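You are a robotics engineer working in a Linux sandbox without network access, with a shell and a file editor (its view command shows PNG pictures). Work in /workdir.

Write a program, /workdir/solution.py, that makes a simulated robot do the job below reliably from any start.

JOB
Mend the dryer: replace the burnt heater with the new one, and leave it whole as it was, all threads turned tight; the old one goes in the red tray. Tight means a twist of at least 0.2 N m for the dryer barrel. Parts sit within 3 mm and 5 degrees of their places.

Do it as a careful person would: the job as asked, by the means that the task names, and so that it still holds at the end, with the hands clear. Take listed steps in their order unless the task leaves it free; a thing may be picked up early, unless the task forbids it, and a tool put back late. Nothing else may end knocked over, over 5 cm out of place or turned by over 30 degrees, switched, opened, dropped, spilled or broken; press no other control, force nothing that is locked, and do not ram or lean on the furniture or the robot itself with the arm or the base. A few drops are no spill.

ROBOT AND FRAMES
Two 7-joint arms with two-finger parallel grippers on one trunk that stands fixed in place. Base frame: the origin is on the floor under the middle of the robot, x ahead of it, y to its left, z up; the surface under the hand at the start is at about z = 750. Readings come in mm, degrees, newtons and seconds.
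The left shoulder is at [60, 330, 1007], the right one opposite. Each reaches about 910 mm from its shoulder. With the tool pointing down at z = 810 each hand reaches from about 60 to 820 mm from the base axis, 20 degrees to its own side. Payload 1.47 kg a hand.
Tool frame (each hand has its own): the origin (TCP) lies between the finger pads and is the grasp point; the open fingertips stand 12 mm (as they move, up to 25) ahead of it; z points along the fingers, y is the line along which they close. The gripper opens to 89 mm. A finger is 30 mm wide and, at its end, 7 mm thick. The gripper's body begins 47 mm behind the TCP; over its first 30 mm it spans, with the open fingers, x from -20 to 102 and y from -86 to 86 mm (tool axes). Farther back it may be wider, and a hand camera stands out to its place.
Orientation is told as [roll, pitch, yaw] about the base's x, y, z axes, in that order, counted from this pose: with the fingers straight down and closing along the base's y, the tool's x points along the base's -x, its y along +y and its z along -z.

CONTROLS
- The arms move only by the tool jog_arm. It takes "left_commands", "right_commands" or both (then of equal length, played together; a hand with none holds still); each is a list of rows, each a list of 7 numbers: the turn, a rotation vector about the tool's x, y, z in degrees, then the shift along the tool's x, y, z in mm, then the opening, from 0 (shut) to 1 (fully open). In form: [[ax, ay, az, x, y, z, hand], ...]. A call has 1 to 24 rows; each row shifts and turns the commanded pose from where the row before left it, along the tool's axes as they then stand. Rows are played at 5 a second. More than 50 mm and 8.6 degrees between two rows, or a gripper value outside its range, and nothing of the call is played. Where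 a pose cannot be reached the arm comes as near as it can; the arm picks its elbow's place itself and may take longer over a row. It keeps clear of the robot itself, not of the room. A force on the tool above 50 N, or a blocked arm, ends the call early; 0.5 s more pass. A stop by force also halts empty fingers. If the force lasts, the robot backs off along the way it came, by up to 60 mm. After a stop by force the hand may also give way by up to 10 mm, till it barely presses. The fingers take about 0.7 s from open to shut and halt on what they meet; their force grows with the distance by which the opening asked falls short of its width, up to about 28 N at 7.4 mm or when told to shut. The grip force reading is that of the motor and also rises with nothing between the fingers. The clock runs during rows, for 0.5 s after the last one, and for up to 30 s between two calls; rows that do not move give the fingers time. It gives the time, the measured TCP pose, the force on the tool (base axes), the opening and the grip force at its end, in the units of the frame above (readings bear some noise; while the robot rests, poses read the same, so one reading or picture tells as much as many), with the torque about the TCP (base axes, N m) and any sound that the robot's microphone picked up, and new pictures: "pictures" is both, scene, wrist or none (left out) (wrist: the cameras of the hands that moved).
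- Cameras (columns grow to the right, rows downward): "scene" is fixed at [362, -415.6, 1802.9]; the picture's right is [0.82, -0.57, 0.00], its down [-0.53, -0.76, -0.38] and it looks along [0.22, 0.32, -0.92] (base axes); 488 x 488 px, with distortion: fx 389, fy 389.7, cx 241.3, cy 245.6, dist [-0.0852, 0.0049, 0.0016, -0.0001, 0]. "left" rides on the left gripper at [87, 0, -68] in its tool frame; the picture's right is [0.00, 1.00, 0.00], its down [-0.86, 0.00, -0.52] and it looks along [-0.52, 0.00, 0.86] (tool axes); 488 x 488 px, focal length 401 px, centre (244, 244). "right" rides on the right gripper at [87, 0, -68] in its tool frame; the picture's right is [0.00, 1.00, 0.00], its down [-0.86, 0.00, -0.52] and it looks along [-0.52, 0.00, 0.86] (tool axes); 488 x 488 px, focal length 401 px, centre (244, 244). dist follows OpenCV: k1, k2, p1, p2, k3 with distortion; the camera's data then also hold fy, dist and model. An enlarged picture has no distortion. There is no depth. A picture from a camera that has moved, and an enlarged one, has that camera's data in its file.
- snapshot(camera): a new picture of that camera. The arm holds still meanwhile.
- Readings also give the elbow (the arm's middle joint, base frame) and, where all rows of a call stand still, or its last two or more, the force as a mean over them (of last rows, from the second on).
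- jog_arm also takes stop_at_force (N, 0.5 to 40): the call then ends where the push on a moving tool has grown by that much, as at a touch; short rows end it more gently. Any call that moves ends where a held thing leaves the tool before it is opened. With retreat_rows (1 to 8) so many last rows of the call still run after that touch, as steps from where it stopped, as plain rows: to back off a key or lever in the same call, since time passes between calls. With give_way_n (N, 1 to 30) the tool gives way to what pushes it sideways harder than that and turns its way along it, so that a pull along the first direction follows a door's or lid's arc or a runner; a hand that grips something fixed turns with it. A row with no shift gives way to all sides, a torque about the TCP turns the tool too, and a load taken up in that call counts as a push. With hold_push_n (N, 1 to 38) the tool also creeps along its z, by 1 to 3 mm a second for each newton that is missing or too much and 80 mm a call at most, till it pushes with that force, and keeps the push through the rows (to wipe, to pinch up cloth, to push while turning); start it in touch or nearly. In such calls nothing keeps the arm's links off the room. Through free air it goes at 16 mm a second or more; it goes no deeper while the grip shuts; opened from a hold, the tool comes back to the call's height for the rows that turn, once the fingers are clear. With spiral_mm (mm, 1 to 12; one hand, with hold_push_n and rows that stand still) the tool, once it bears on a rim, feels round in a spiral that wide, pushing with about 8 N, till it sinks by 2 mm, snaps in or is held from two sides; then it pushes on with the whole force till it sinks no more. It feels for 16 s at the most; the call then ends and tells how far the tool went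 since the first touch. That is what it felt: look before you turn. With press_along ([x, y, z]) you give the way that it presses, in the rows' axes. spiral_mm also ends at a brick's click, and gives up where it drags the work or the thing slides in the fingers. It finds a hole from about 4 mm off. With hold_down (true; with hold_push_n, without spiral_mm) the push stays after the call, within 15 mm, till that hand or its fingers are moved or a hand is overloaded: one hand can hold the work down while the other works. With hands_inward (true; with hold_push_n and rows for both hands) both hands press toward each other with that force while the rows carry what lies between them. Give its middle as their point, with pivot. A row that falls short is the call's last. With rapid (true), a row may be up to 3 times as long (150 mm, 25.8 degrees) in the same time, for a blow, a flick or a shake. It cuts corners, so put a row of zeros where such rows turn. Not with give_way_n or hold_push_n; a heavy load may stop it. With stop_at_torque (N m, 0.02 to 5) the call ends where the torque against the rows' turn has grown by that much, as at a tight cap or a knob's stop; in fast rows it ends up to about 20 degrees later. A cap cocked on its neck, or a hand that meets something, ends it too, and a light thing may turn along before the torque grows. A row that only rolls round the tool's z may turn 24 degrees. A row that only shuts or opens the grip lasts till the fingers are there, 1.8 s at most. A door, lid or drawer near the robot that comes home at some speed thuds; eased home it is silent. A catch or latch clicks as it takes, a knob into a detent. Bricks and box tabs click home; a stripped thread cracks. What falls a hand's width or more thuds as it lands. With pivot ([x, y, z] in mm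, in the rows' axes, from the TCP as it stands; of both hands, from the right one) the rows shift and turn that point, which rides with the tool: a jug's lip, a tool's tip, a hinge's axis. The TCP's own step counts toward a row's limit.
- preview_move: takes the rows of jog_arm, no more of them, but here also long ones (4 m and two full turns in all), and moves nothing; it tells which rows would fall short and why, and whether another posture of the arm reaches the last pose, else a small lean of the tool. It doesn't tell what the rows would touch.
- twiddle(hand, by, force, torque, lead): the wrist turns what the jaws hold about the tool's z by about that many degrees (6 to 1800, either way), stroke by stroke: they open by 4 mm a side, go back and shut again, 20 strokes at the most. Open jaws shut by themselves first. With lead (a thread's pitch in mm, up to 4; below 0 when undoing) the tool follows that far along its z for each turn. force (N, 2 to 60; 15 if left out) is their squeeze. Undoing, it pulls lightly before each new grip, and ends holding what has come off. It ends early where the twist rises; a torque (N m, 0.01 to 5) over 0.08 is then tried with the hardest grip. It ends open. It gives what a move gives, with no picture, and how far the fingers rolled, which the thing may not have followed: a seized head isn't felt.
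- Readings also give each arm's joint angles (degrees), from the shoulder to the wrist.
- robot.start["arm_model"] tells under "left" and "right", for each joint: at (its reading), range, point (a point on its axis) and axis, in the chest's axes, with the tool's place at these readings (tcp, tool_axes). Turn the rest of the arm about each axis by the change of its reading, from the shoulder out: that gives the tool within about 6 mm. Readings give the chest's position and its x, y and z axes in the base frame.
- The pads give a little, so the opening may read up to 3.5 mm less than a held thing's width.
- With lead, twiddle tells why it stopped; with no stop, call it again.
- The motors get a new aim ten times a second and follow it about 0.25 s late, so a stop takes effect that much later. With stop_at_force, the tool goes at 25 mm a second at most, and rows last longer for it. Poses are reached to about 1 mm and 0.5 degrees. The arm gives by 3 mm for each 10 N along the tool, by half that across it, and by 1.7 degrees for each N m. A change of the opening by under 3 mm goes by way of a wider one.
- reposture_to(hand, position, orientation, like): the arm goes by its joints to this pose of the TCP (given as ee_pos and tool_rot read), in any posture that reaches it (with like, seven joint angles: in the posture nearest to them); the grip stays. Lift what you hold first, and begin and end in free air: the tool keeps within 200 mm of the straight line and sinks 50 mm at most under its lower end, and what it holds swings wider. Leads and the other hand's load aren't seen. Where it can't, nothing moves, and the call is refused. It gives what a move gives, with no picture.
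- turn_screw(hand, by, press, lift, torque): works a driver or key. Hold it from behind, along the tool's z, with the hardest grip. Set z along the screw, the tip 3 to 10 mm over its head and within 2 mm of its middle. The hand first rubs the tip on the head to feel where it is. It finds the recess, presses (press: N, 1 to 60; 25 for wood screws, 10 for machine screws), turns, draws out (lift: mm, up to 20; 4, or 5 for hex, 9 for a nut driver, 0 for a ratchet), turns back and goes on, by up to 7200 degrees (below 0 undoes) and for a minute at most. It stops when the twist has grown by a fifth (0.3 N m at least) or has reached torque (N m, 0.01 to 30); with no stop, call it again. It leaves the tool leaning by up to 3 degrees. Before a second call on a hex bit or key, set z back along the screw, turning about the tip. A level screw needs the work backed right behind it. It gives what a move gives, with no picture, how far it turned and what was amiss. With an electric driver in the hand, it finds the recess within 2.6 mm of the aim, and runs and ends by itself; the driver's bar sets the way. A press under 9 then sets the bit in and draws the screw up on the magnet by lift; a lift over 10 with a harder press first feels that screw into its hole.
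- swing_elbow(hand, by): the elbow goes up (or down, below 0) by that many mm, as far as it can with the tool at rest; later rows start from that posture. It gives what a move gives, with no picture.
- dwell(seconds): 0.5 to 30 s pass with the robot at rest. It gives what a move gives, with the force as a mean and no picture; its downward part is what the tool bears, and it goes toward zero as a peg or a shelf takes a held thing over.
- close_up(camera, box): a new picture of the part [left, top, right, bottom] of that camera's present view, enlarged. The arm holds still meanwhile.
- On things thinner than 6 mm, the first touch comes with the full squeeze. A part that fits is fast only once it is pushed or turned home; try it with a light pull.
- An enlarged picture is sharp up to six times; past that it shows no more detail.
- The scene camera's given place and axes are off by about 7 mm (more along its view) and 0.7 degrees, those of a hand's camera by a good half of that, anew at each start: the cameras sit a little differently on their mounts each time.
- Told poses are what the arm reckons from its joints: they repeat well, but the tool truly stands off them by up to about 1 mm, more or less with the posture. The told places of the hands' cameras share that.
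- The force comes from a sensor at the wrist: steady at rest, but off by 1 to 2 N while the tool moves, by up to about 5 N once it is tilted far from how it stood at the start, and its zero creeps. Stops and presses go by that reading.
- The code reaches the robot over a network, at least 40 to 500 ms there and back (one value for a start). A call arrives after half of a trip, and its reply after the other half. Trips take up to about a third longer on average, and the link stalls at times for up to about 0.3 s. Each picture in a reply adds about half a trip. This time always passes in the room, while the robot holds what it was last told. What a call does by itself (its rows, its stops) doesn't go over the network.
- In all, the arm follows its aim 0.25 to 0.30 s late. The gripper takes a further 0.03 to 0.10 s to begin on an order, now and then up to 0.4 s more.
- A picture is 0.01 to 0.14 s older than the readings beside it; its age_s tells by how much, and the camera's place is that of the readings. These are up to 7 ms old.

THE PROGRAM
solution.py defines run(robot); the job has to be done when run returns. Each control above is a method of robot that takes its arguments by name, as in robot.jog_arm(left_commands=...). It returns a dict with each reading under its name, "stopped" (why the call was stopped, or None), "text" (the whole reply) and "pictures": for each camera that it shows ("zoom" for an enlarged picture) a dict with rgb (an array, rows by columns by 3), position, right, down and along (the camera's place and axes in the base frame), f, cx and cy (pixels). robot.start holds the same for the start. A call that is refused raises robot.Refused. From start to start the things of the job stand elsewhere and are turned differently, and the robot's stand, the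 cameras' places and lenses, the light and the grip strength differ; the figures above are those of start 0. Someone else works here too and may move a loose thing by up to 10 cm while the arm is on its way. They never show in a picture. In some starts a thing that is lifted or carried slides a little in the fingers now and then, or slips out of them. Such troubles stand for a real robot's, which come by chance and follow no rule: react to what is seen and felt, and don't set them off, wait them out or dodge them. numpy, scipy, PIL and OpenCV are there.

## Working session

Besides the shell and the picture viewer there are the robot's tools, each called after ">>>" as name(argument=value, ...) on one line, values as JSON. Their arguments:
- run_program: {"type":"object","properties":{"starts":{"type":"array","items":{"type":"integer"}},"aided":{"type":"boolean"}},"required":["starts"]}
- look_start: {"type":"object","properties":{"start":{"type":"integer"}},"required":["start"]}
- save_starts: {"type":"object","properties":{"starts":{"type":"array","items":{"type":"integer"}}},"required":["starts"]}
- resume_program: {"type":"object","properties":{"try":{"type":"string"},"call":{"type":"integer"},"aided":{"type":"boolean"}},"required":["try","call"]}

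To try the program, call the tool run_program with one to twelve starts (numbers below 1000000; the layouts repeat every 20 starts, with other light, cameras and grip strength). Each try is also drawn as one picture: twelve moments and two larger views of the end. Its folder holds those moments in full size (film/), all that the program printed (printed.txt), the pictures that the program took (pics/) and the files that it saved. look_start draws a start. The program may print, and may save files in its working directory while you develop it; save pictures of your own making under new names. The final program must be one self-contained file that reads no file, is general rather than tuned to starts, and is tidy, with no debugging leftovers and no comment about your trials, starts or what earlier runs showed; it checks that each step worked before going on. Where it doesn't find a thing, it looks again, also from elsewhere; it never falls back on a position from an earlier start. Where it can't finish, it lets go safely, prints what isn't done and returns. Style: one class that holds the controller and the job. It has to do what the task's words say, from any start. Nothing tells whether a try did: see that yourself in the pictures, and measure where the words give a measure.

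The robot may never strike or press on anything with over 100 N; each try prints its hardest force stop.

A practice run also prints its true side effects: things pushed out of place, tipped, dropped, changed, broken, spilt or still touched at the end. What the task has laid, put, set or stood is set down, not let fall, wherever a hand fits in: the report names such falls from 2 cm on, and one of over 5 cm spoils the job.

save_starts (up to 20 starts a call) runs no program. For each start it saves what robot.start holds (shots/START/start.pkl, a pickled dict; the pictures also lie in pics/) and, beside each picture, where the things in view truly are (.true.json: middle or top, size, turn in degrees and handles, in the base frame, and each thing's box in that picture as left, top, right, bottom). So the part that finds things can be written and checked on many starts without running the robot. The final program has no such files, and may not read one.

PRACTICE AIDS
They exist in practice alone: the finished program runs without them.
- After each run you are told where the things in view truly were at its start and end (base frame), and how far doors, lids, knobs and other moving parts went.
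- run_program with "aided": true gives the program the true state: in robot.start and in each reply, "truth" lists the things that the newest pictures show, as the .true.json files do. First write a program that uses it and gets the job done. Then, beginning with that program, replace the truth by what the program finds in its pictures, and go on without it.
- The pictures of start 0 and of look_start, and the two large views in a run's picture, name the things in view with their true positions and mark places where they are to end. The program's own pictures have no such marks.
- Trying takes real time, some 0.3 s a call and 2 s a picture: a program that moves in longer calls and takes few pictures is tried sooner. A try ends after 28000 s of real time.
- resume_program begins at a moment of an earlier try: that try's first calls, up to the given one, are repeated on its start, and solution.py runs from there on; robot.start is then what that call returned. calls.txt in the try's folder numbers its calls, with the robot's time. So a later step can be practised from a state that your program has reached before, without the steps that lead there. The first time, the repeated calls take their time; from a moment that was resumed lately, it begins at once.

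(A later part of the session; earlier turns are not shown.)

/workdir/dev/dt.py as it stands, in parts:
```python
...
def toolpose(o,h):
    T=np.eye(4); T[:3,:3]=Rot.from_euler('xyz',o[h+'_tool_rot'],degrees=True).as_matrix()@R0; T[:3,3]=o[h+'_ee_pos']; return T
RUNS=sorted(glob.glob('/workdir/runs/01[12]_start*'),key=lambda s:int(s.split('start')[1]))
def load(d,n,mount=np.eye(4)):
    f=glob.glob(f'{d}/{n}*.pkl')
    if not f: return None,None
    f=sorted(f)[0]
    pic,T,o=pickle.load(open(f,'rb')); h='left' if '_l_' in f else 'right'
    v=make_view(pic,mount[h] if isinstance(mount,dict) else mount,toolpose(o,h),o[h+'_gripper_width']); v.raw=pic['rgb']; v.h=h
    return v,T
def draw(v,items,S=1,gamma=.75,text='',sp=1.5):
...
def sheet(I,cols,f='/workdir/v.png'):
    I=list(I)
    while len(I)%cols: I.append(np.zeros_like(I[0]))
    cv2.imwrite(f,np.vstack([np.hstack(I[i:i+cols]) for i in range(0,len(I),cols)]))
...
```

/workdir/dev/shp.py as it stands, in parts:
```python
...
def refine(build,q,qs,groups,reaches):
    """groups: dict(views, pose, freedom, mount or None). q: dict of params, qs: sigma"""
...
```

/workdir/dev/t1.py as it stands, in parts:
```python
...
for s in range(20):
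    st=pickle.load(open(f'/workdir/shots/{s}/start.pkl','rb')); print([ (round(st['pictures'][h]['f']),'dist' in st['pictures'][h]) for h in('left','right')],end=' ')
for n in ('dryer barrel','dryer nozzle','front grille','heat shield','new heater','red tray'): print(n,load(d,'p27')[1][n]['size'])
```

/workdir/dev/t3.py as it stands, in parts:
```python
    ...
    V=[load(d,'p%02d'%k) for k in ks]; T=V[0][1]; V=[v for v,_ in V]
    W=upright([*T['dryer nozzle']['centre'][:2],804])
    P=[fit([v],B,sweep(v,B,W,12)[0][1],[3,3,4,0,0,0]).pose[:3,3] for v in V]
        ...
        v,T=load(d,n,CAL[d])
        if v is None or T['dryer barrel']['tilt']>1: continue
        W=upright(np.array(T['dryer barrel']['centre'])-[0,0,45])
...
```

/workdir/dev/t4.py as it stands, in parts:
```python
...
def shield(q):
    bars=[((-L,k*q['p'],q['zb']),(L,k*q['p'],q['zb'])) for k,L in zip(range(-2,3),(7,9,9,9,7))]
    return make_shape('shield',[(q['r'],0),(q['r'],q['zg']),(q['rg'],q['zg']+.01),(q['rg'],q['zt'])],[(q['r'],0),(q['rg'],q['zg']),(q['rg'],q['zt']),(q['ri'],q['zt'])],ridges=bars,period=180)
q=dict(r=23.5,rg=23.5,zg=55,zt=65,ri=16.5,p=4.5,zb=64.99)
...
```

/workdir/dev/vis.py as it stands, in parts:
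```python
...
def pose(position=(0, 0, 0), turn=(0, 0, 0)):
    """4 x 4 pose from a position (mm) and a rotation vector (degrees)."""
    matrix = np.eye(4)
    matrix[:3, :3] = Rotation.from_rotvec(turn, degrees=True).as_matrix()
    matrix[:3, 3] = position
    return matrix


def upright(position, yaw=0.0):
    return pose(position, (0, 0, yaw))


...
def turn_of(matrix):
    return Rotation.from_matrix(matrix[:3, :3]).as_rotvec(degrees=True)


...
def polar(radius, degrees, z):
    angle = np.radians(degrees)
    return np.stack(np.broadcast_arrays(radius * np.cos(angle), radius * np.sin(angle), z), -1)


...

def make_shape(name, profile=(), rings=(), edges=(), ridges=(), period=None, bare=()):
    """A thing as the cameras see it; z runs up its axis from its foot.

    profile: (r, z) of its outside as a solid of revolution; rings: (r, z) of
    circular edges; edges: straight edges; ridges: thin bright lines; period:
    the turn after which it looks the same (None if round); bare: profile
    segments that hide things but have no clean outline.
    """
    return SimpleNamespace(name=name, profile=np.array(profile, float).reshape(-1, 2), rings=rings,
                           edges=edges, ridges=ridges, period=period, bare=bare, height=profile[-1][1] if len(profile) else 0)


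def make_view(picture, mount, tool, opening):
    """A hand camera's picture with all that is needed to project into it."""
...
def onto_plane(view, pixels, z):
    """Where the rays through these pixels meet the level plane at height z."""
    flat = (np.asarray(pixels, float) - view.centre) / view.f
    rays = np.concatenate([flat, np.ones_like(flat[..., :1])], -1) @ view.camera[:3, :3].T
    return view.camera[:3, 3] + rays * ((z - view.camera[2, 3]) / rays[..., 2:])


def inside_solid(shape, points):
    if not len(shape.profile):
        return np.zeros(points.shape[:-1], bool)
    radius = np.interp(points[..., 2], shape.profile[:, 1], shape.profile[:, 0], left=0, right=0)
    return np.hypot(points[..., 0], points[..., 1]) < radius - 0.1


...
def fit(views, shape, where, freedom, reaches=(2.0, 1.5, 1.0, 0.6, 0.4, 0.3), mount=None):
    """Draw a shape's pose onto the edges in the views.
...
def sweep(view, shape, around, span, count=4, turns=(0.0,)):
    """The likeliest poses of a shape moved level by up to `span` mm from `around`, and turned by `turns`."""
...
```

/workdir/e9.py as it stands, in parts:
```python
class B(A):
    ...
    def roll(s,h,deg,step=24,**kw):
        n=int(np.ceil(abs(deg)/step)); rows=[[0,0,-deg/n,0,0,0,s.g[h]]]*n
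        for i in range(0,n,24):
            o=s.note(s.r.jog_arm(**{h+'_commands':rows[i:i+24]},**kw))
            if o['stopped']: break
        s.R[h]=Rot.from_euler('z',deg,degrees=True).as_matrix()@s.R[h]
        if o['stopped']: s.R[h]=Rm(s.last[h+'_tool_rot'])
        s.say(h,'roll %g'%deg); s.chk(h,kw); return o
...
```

View /workdir/v.png

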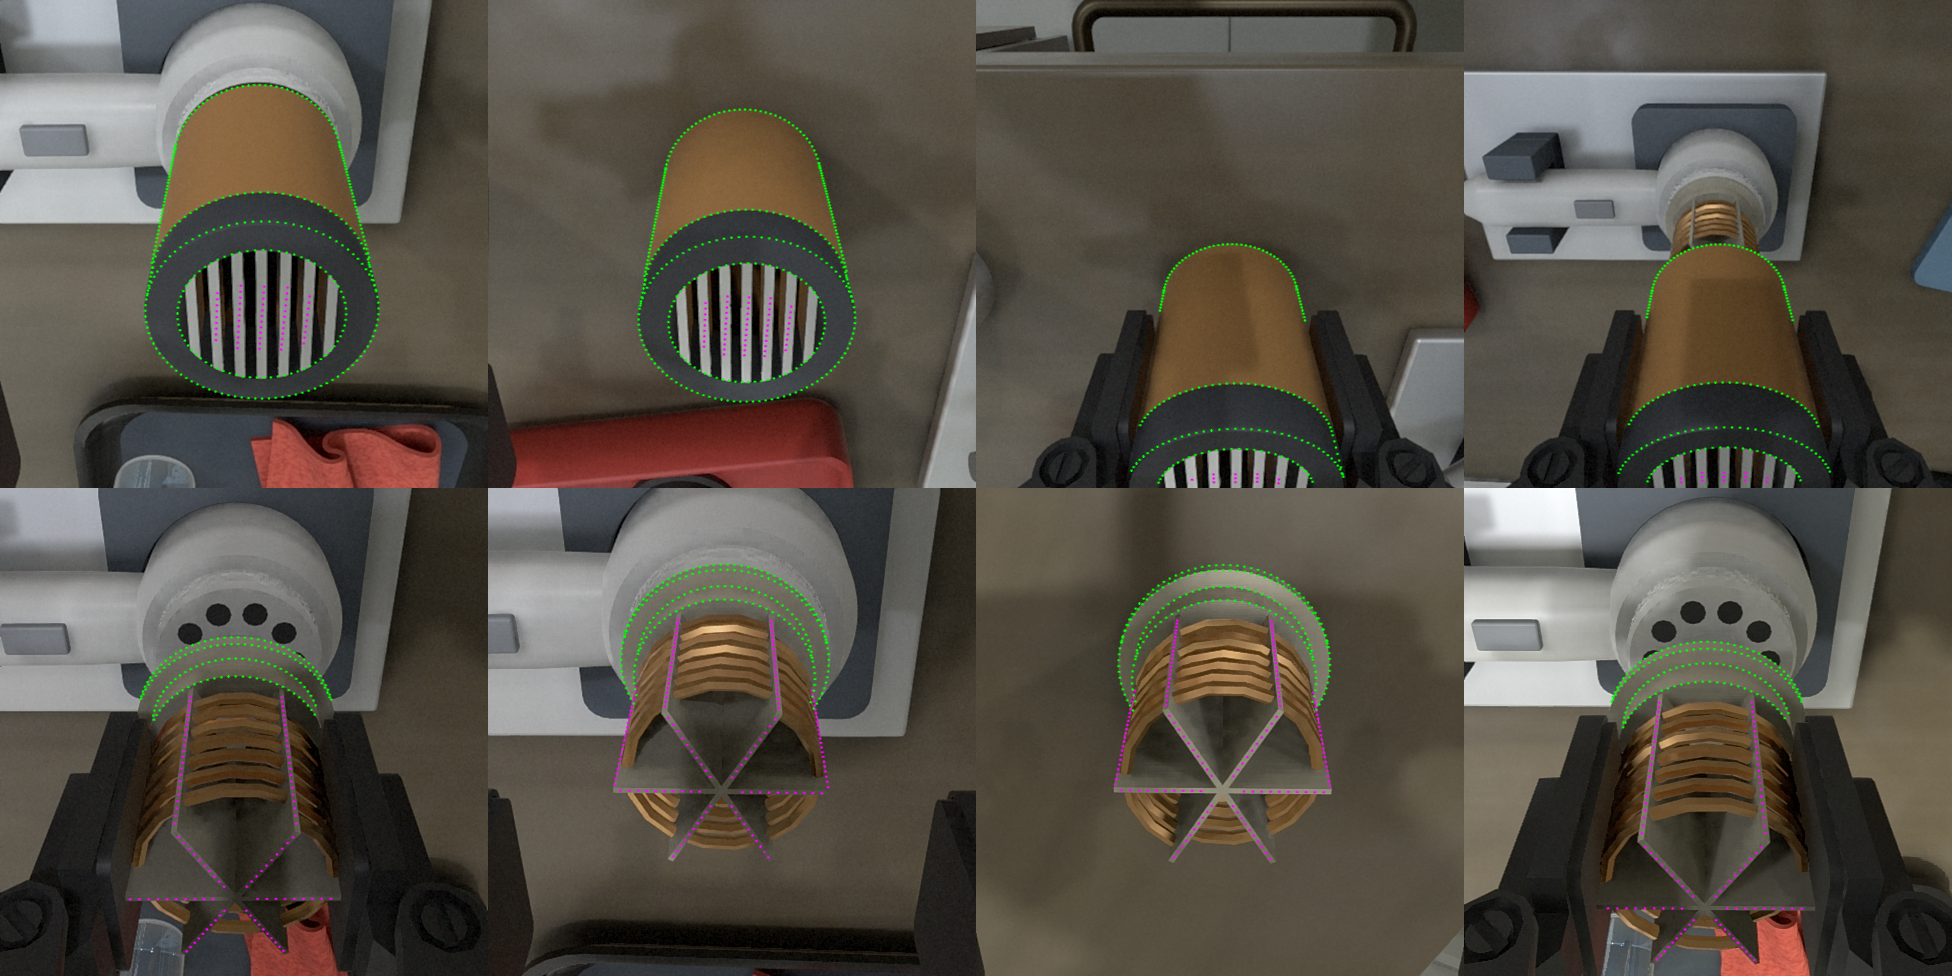

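```bash
cd /workdir/dev; cat > t5.py <<'E'
from shp import *
CAL=pickle.load(open('cal.pkl','rb')); RUNS=[d for d in RUNS if not d.endswith('start5')]
def shield(q):
    bars=[((-L,k*q['p']+s*q['w'],q['zb']),(L,k*q['p']+s*q['w'],q['zb'])) for k,L in zip(range(-2,3),(7,9,9,9,7)) for s in(-1,1)]
    return make_shape('shield',[(q['r'],0),(q['r'],q['zg']),(q['rg'],q['zg']+.01),(q['rg'],q['zt']-8)],[(q['r'],0),(q['rg'],q['zg']),(q['rg'],q['zt']),(q['ri'],q['zt'])],edges=bars,period=180)
q=dict(r=23.5,rg=23.5,zg=55,zt=65,ri=17,p=4.6,zb=61,w=1.1)
G=[]
for d in RUNS:
    for n in('p12','p25'):
        v,T=load(d,n,CAL[d])
        W=upright(np.array(T['heat shield']['centre'])-[0,0,27.5],T['front grille']['yaw']+90)
        W[2,3]=750 if n=='p25' else 817
        G.append(dict(views=[v],pose=W,freedom=[2,2,1,0,0,2],mount=None,W=W,n=n))
q=refine(shield,q,dict(zb=3),G,(.6,.6,.6,.4,.3))
for n in('p12','p25'):
    E=np.array([[*(g['pose'][:3,3]-g['W'][:3,3]),*turn_of(g['pose']@np.linalg.inv(g['W'])),g['support']] for g in G if g['n']==n]); print(n,E.mean(0),E.std(0))
I=[draw(g['views'][0],[(shield(q),g['pose'])]) for g in G[4:6]]
def loop(P): return list(zip(P,np.roll(P,-1,0)))
def body(q):
    dots=[e for a in range(0,360,36) for e in loop(polar(q['R'],a,0.)+polar(q['r'],np.arange(0,360,30.),0.))]
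    return make_shape('body',[(q['rh'],-45),(q['rh'],q['zh']),(28.5,-10),(q['rt'],-9.99),(q['rt'],-.01),(q['rb'],0),(q['rb'],q['zb']),(q['rc'],q['zc'])],[(q['rt'],0),(q['rb'],0),(q['rb'],q['zb']),(q['rc'],q['zc'])],edges=dots,period=36,bare=(1,3,6))
q=dict(R=16.5,r=3.5,rh=33,zh=-17,rt=24.5,rb=8.7,zb=12,rc=7,zc=14)
H=make_shape('heater',[(23.5,0),(23.5,3),(20,3.01),(20,10),(19,10.01),(19,48)])
G=[]
for d in RUNS:
    for n in('p24','p16','p23'):
        v,T=load(d,n,CAL[d]); t=T['spare dryer body']
        if n=='p24' and T['new heater']['tilt']<30: continue
        if n!='p24':
            t2=T['burnt heater' if n=='p16' else 'new heater']; v.blockers=[(H,upright(np.array(t2['centre'])-[0,0,24]))]
            if t2['tilt']>2: continue
        W=upright([t['centre'][0],t['centre'][1]+58.5,814],t['yaw'])
        G.append(dict(views=[v],pose=W,freedom=[2,2,1,0,0,2],mount=None,W=W,n=n))
q=refine(body,q,dict(),G,(1.5,1,.6,.6,.4,.3))
for n in('p24','p16','p23'):
    E=np.array([[*(g['pose'][:3,3]-g['W'][:3,3]),*turn_of(g['pose']@np.linalg.inv(g['W'])),g['support']] for g in G if g['n']==n]); print(n,E.mean(0),E.std(0))
I+=[draw(g['views'][0],[(body(q),g['pose'])]) for g in [g for g in G if g['n']=='p24']+G[:2]]
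def tray(q):
    def rr(a,b,z,c): return [((-a+c,s*b,z),(a-c,s*b,z)) for s in(-1,1)]+[((s*a,-b+c,z),(s*a,b-c,z)) for s in(-1,1)]
    return make_shape('tray',[],edges=rr(q['a'],q['b'],q['z'],15)+rr(q['ai'],q['bi'],q['z'],15),period=180)
q=dict(a=70,b=55,z=30,ai=66.5,bi=51.5)
G=[]
for d in RUNS:
    V=[load(d,n,CAL[d]) for n in('p01','p18','p19')]; t=V[1][1]['red tray']
    W=upright([*t['centre'][:2],750],t['yaw']); G.append(dict(views=[v for v,_ in V],pose=W,freedom=[2,2,0,0,0,2],mount=None,W=W))
q=refine(tray,q,dict(),G,(1.5,1,.6,.6))
E=np.array([[*(g['pose'][:3,3]-g['W'][:3,3]),*turn_of(g['pose']@np.linalg.inv(g['W'])),g['support']] for g in G]); print(E.mean(0),E.std(0))
I+=[draw(v,[(tray(q),G[2]['pose'])]) for v in G[2]['views'][:2]]
sheet(I,4)
E
python t5.py | cut -c1-700
```

```text
Traceback (most recent call last):
  File "/workdir/dev/t5.py", line 14, in <module>
    q=refine(shield,q,dict(zb=3),G,(.6,.6,.6,.4,.3))
  File "/workdir/dev/shp.py", line 37, in refine
    J.append(np.column_stack([f(outline_all(v,build({**q,k:q[k]+.02}),g['pose'],C)[0])/.02 for k in keys]))
                                ~~~~~~~~~~~^^^^^^^^^^^^^^^^^^^^^^^^^^^^^^^^^^^^^^^
  File "/workdir/dev/shp.py", line 15, in outline_all
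    n=counts[len(lines)+k] if counts else round(2*np.pi*r/1.5); C.append(n); an=np.linspace(0,360,n,endpoint=False)
      ~~~~~~^^^^^^^^^^^^^^
IndexError: list index out of range
```

View /workdir/v.png

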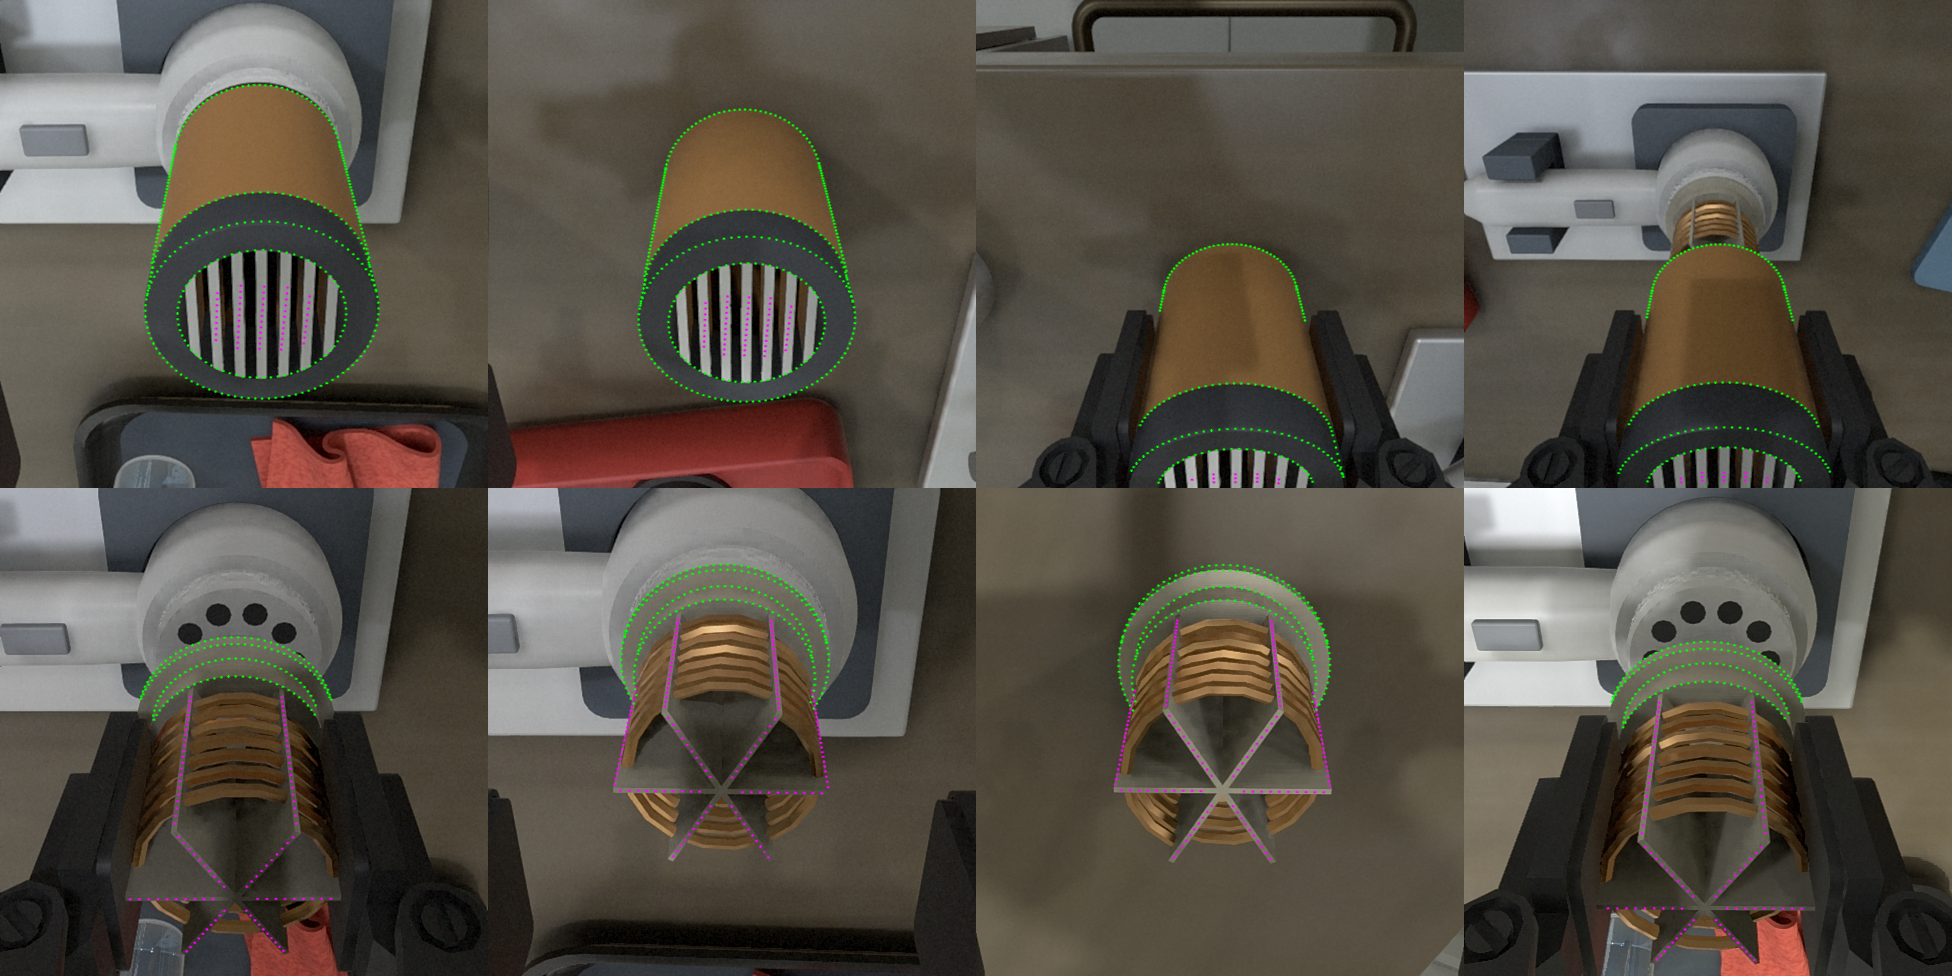

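```bash
cd /workdir/dev; python - <<'E'
s=open('vis.py').read()
s=s.replace("period=None, bare=()):","period=None, bare=(), bore=(0, 0)):")
s=s.replace("bare=bare, height","bare=bare, bore=bore, height")
s=s.replace("    return np.hypot(points[..., 0], points[..., 1]) < radius - 0.1","    out = np.hypot(points[..., 0], points[..., 1])\n    return (out < radius - 0.1) & ~((out < shape.bore[0] + 0.1) & (points[..., 2] > shape.bore[1]))")
open('vis.py','w').write(s)
s=open('t5.py').read()
s=s.replace("(q['rg'],q['zt']-8)]","(q['rg'],q['zt'])]").replace("edges=bars,period=180","edges=bars,period=180,bore=(17,55)").replace("(q['rb'],q['zb']),(q['rc'],q['zc'])],[","(q['rb'],q['zb']),(q['rc'],q['zc'])],[")
open('t5.py','w').write(s)
E
python t5.py | cut -c1-400
```

```text
{'r': 23.67, 'rg': 23.41, 'zg': 54.55, 'zt': 64.73, 'ri': 16.98, 'p': 4.61, 'zb': 64.98, 'w': 1.07}
   e0 270 sup 1.00 rms 0.037;   e1 270 sup 1.00 rms 0.041;   e2 360 sup 1.00 rms 0.037;   e3 360 sup 1.00 rms 0.056;   e4 360 sup 1.00 rms 0.046;   e5 360 sup 1.00 rms 0.056;   e6 360 sup 1.00 rms 0.051;   e7 360 sup 1.00 rms 0.041;   e8 270 sup 1.00 rms 0.052;   e9 270 sup 1.00 rms 0.046;   r0 1315 sup 0.88 rms 0.125;   r1 1300 sup 0.97 rms 0.113;   r2 2940 sup 0.65 rms 0.206;   r3 2130 sup 0.87 
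p12 [-0.23  0.13 -0.31  0.    0.   -0.06  0.85] [0.48 0.53 0.31 0.   0.   0.76 0.05]
p25 [-0.06  0.09 -0.05  0.    0.   -0.1   0.89] [0.53 0.52 0.39 0.   0.   0.57 0.01]
{'R': 16.02, 'r': 3.48, 'rh': 33.11, 'zh': -17.0, 'rt': 24.25, 'rb': 9.01, 'zb': 11.86, 'rc': 7.01, 'zc': 13.91}
   e0 7 sup 1.00 rms 0.053;   e1 4 sup 0.87 rms 0.037;   e10 24 sup 0.98 rms 0.101;   e100 30 sup 0.99 rms 0.028;   e101 30 sup 1.00 rms 0.039;   e102 30 sup 1.00 rms 0.041;   e103 30 sup 1.00 rms 0.028;   e104 30 sup 1.00 rms 0.031;   e105 30 sup 1.00 rms 0.038;   e106 30 sup 1.00 rms 0.038;   e107 30 sup 1.00 rms 0.035;   e108 30 sup 1.00 rms 0.038;   e109 30 sup 1.00 rms 0.033;   e11 17 sup 0.9
p24 [-0.58 -0.18  0.24  0.    0.   -0.37  0.7 ] [0.11 0.05 0.11 0.   0.   0.71 0.03]
p16 [-0.5   0.04  0.16  0.    0.    0.04  0.7 ] [0.5  0.52 0.35 0.   0.   0.46 0.02]
p23 [-0.21  0.02 -0.1   0.    0.   -0.07  0.7 ] [0.64 0.61 0.27 0.   0.   0.46 0.02]
{'a': 70.21, 'b': 55.27, 'z': 29.91, 'ai': 67.03, 'bi': 52.03}
   e0 3330 sup 0.69 rms 0.181;   e1 3330 sup 0.66 rms 0.202;   e2 2430 sup 0.65 rms 0.168;   e3 2430 sup 0.58 rms 0.176;   e4 3105 sup 0.72 rms 0.192;   e5 3105 sup 0.82 rms 0.181;   e6 2205 sup 0.56 rms 0.197;   e7 2205 sup 0.67 rms 0.182;
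[-0.03  0.2   0.    0.    0.    0.2   0.79] [0.57 0.84 0.   0.   0.   0.56 0.11]
```

View /workdir/v.png

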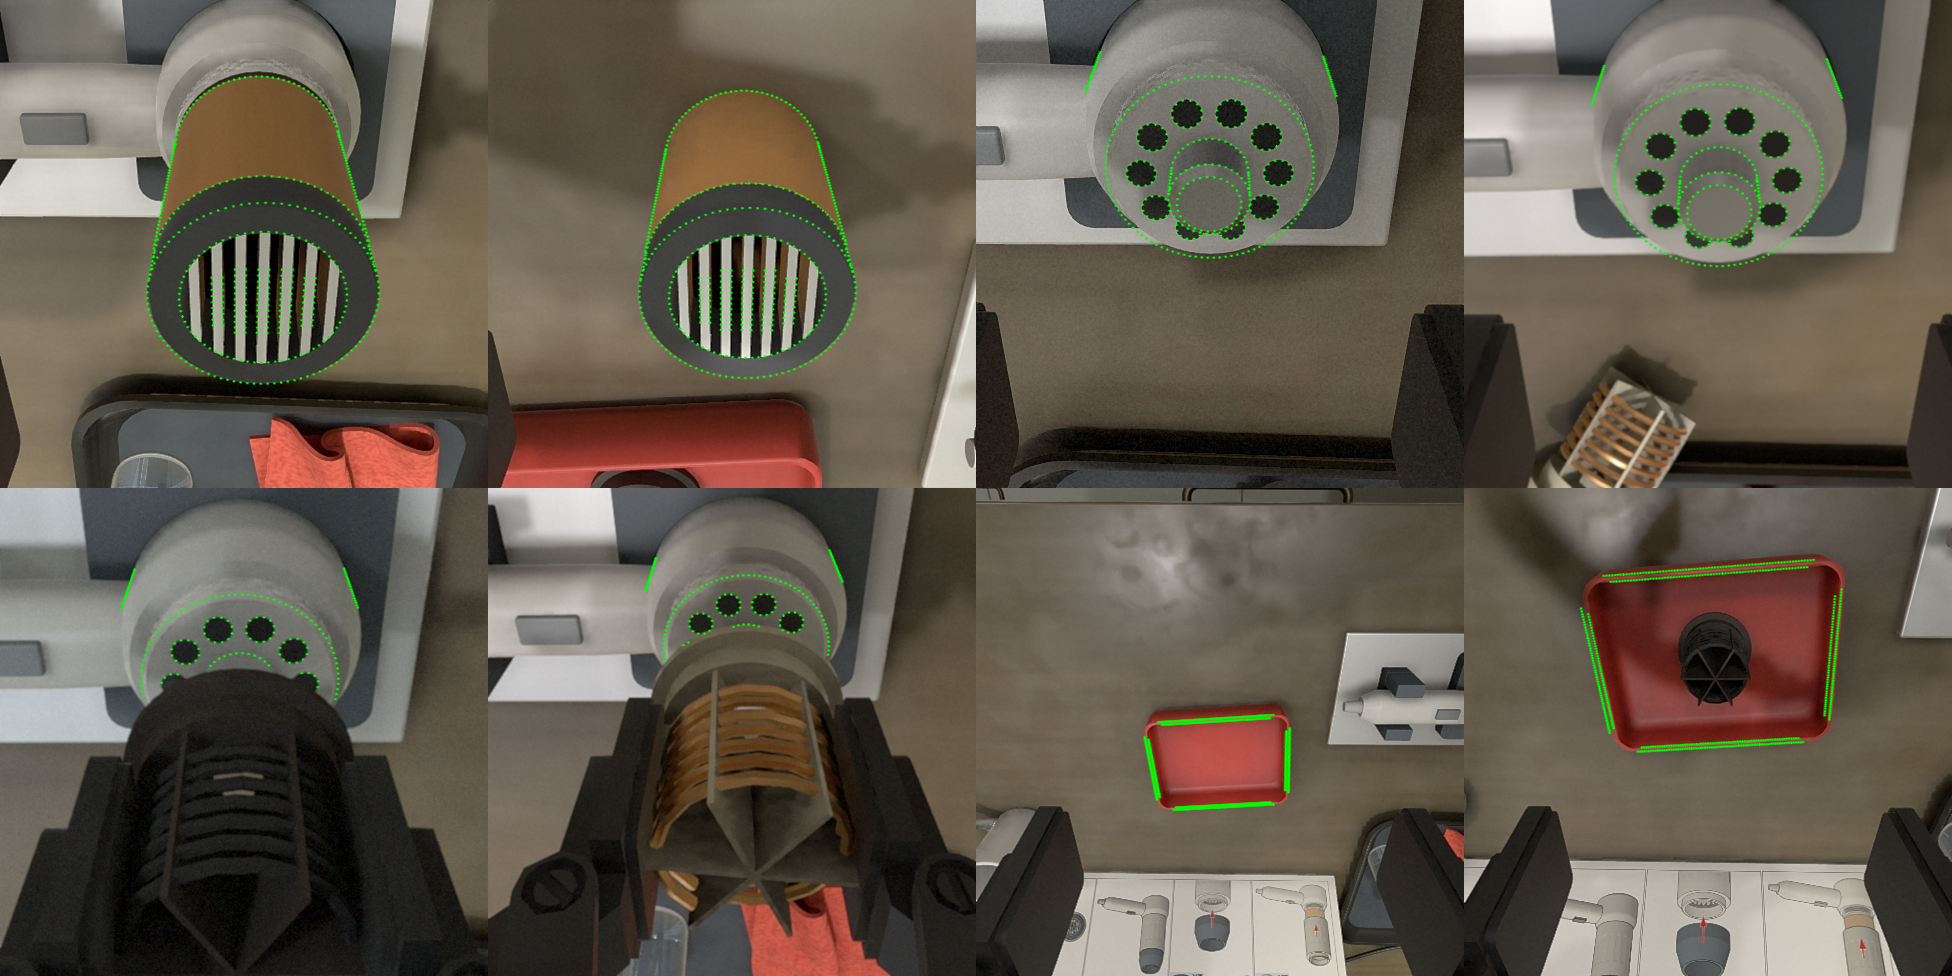

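```bash
cd /workdir/dev; python - <<'E'
s=open('vis.py').read()
s=s.replace("period=None, bare=(), bore=(0, 0)):","period=None, bare=()):").replace("bare=bare, bore=bore, height","bare=bare, height")
s=s.replace("    out = np.hypot(points[..., 0], points[..., 1])\n    return (out < radius - 0.1) & ~((out < shape.bore[0] + 0.1) & (points[..., 2] > shape.bore[1]))","    return np.hypot(points[..., 0], points[..., 1]) < radius - 0.1")
s+='''

def closed(corners):
    return list(zip(corners, np.roll(corners, -1, 0)))


def rim(half_length, half_width, z, corner=15):
    """The straight sides of a rectangle with round corners."""
    return ([((corner - half_length, s * half_width, z), (half_length - corner, s * half_width, z)) for s in (-1, 1)]
            + [((s * half_length, corner - half_width, z), (s * half_length, half_width - corner, z)) for s in (-1, 1)])


BARREL = make_shape("barrel", [(28.6, 0), (28.6, 82), (27.7, 82.01), (27.7, 95.5), (21.05, 116)],
                    rings=[(28.55, 0), (28.55, 82.2), (21.05, 116), (17.9, 116)])
SHIELD = make_shape("heat shield", [(23.6, 0), (23.6, 54.6), (23.4, 54.61), (23.4, 64.7)],
                    rings=[(23.6, 0), (23.5, 54.6), (23.4, 64.7), (17, 64.7)], period=180,
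                    edges=[((-9, 4.6 * bar + side, 65), (9, 4.6 * bar + side, 65))
                           for bar in range(-2, 3) for side in (-1.07, 1.07)])
HEATER = make_shape("heater", [(23.5, 0), (23.5, 3), (19.8, 3.01), (19.8, 10), (18, 10.01), (18, 47.9)],
                    rings=[(23.5, 0), (23.5, 3), (19.8, 3), (19.8, 10)], period=60, bare=(2, 4),
                    ridges=[(polar(3, a, 48), polar(18.5, a, 48)) for a in range(0, 360, 60)]
                    + [(polar(19, a, 12), polar(19, a, 47)) for a in range(0, 360, 60)])
BODY = make_shape("dryer body", [(33, -45), (33, -17), (24.5, -10), (24.5, -0.01), (9, 0), (9, 12), (7, 14)],
                  rings=[(9, 12), (7, 14)], period=36, bare=(0, 1, 2, 5),
                  edges=[edge for a in range(0, 360, 36)
                         for edge in closed(polar(16, a, 0) + polar(3.6, np.arange(0, 360, 30), 0))])
TRAY = make_shape("red tray", edges=rim(70, 55, 30) + rim(67, 52, 30), period=180)
'''
open('vis.py','w').write(s)
E
cat > t6.py <<'E'
from dt import *
import json,time
CAL=pickle.load(open('cal.pkl','rb'))
def wide(v,shape,z,turns=(0.,),fr=[3,3,3,0,0,0]):
    c=onto_plane(v,v.centre,z); t=time.time()
    out=[]
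    for sc,w in sweep(v,shape,upright(c),330,6,turns):
        r=fit([v],shape,w,fr); out.append((sc,r.support,r.pose[:3,3]))
    return out,time.time()-t
def rep(tag,out,truth):
    o,t=out; good=[x for x in o if np.linalg.norm(x[2][:2]-truth[:2])<14]; bad=[x for x in o if np.linalg.norm(x[2][:2]-truth[:2])>=14]
    print(tag,'%.1fs'%t,'true',['%.1f/%.2f'%x[:2] for x in good[:1]],'bad max %.1f/%.2f'%(max(x[0] for x in bad),max(x[1] for x in bad)))
for s in range(0,20,2):
    st=pickle.load(open(f'/workdir/shots/{s}/start.pkl','rb')); T={t['name']:t for t in json.load(open(f'/workdir/shots/{s}/pics/000_left.true.json')) if 'centre' in t} if 1 else 0
    v=make_view(st['pictures']['left'],np.eye(4),toolpose(st,'left'),88)
    if 'dryer nozzle' in T: rep('dryer %d'%s,wide(v,BARREL,804),np.array(T['dryer nozzle']['centre']))
for d in RUNS[::2]:
    v,T=load(d,'p06',CAL[d]); T=load(d,'p20')[1]; rep('heater '+d[-8:],wide(v,HEATER,754,np.arange(0,60,12.),[3,3,4,8,8,8]),np.array(T['new heater']['centre']))
for d in RUNS[::4]:
    v,T=load(d,'p19',CAL[d]); rep('barrel',wide(v,BARREL,750),np.array(T['dryer barrel']['centre'])); rep('shield',wide(v,SHIELD,750,np.arange(0,180,15.),[3,3,3,0,0,8]),np.array(T['heat shield']['centre']))
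E
python t6.py
```

```text
heater 2_start0 22.5s true ['10.0/0.43'] bad max 10.5/0.53
heater 2_start2 21.7s true ['14.9/0.63'] bad max 9.9/0.26
heater 2_start4 22.2s true ['15.4/0.64'] bad max 10.0/0.35
heater 2_start6 21.5s true ['14.3/0.74'] bad max 9.9/0.26
heater 2_start8 23.5s true ['10.6/0.57'] bad max 9.9/0.31
heater _start10 24.6s true ['10.1/0.40'] bad max 10.1/0.30
heater _start12 21.4s true ['14.4/0.65'] bad max 10.1/0.61
heater _start14 22.9s true ['11.5/0.53'] bad max 10.1/0.26
barrel 3.2s true ['20.7/0.80'] bad max 10.0/0.24
shield 48.9s true ['18.6/0.82'] bad max 10.8/0.35
barrel 2.8s true ['19.3/0.84'] bad max 8.3/0.28
shield 49.6s true ['19.4/0.86'] bad max 9.5/0.34
barrel 2.9s true ['20.9/0.84'] bad max 7.9/0.35
shield 46.8s true ['19.1/0.85'] bad max 10.8/0.36
barrel 2.6s true ['18.8/0.76'] bad max 8.0/0.30
shield 44.9s true ['18.9/0.84'] bad max 9.5/0.33
```

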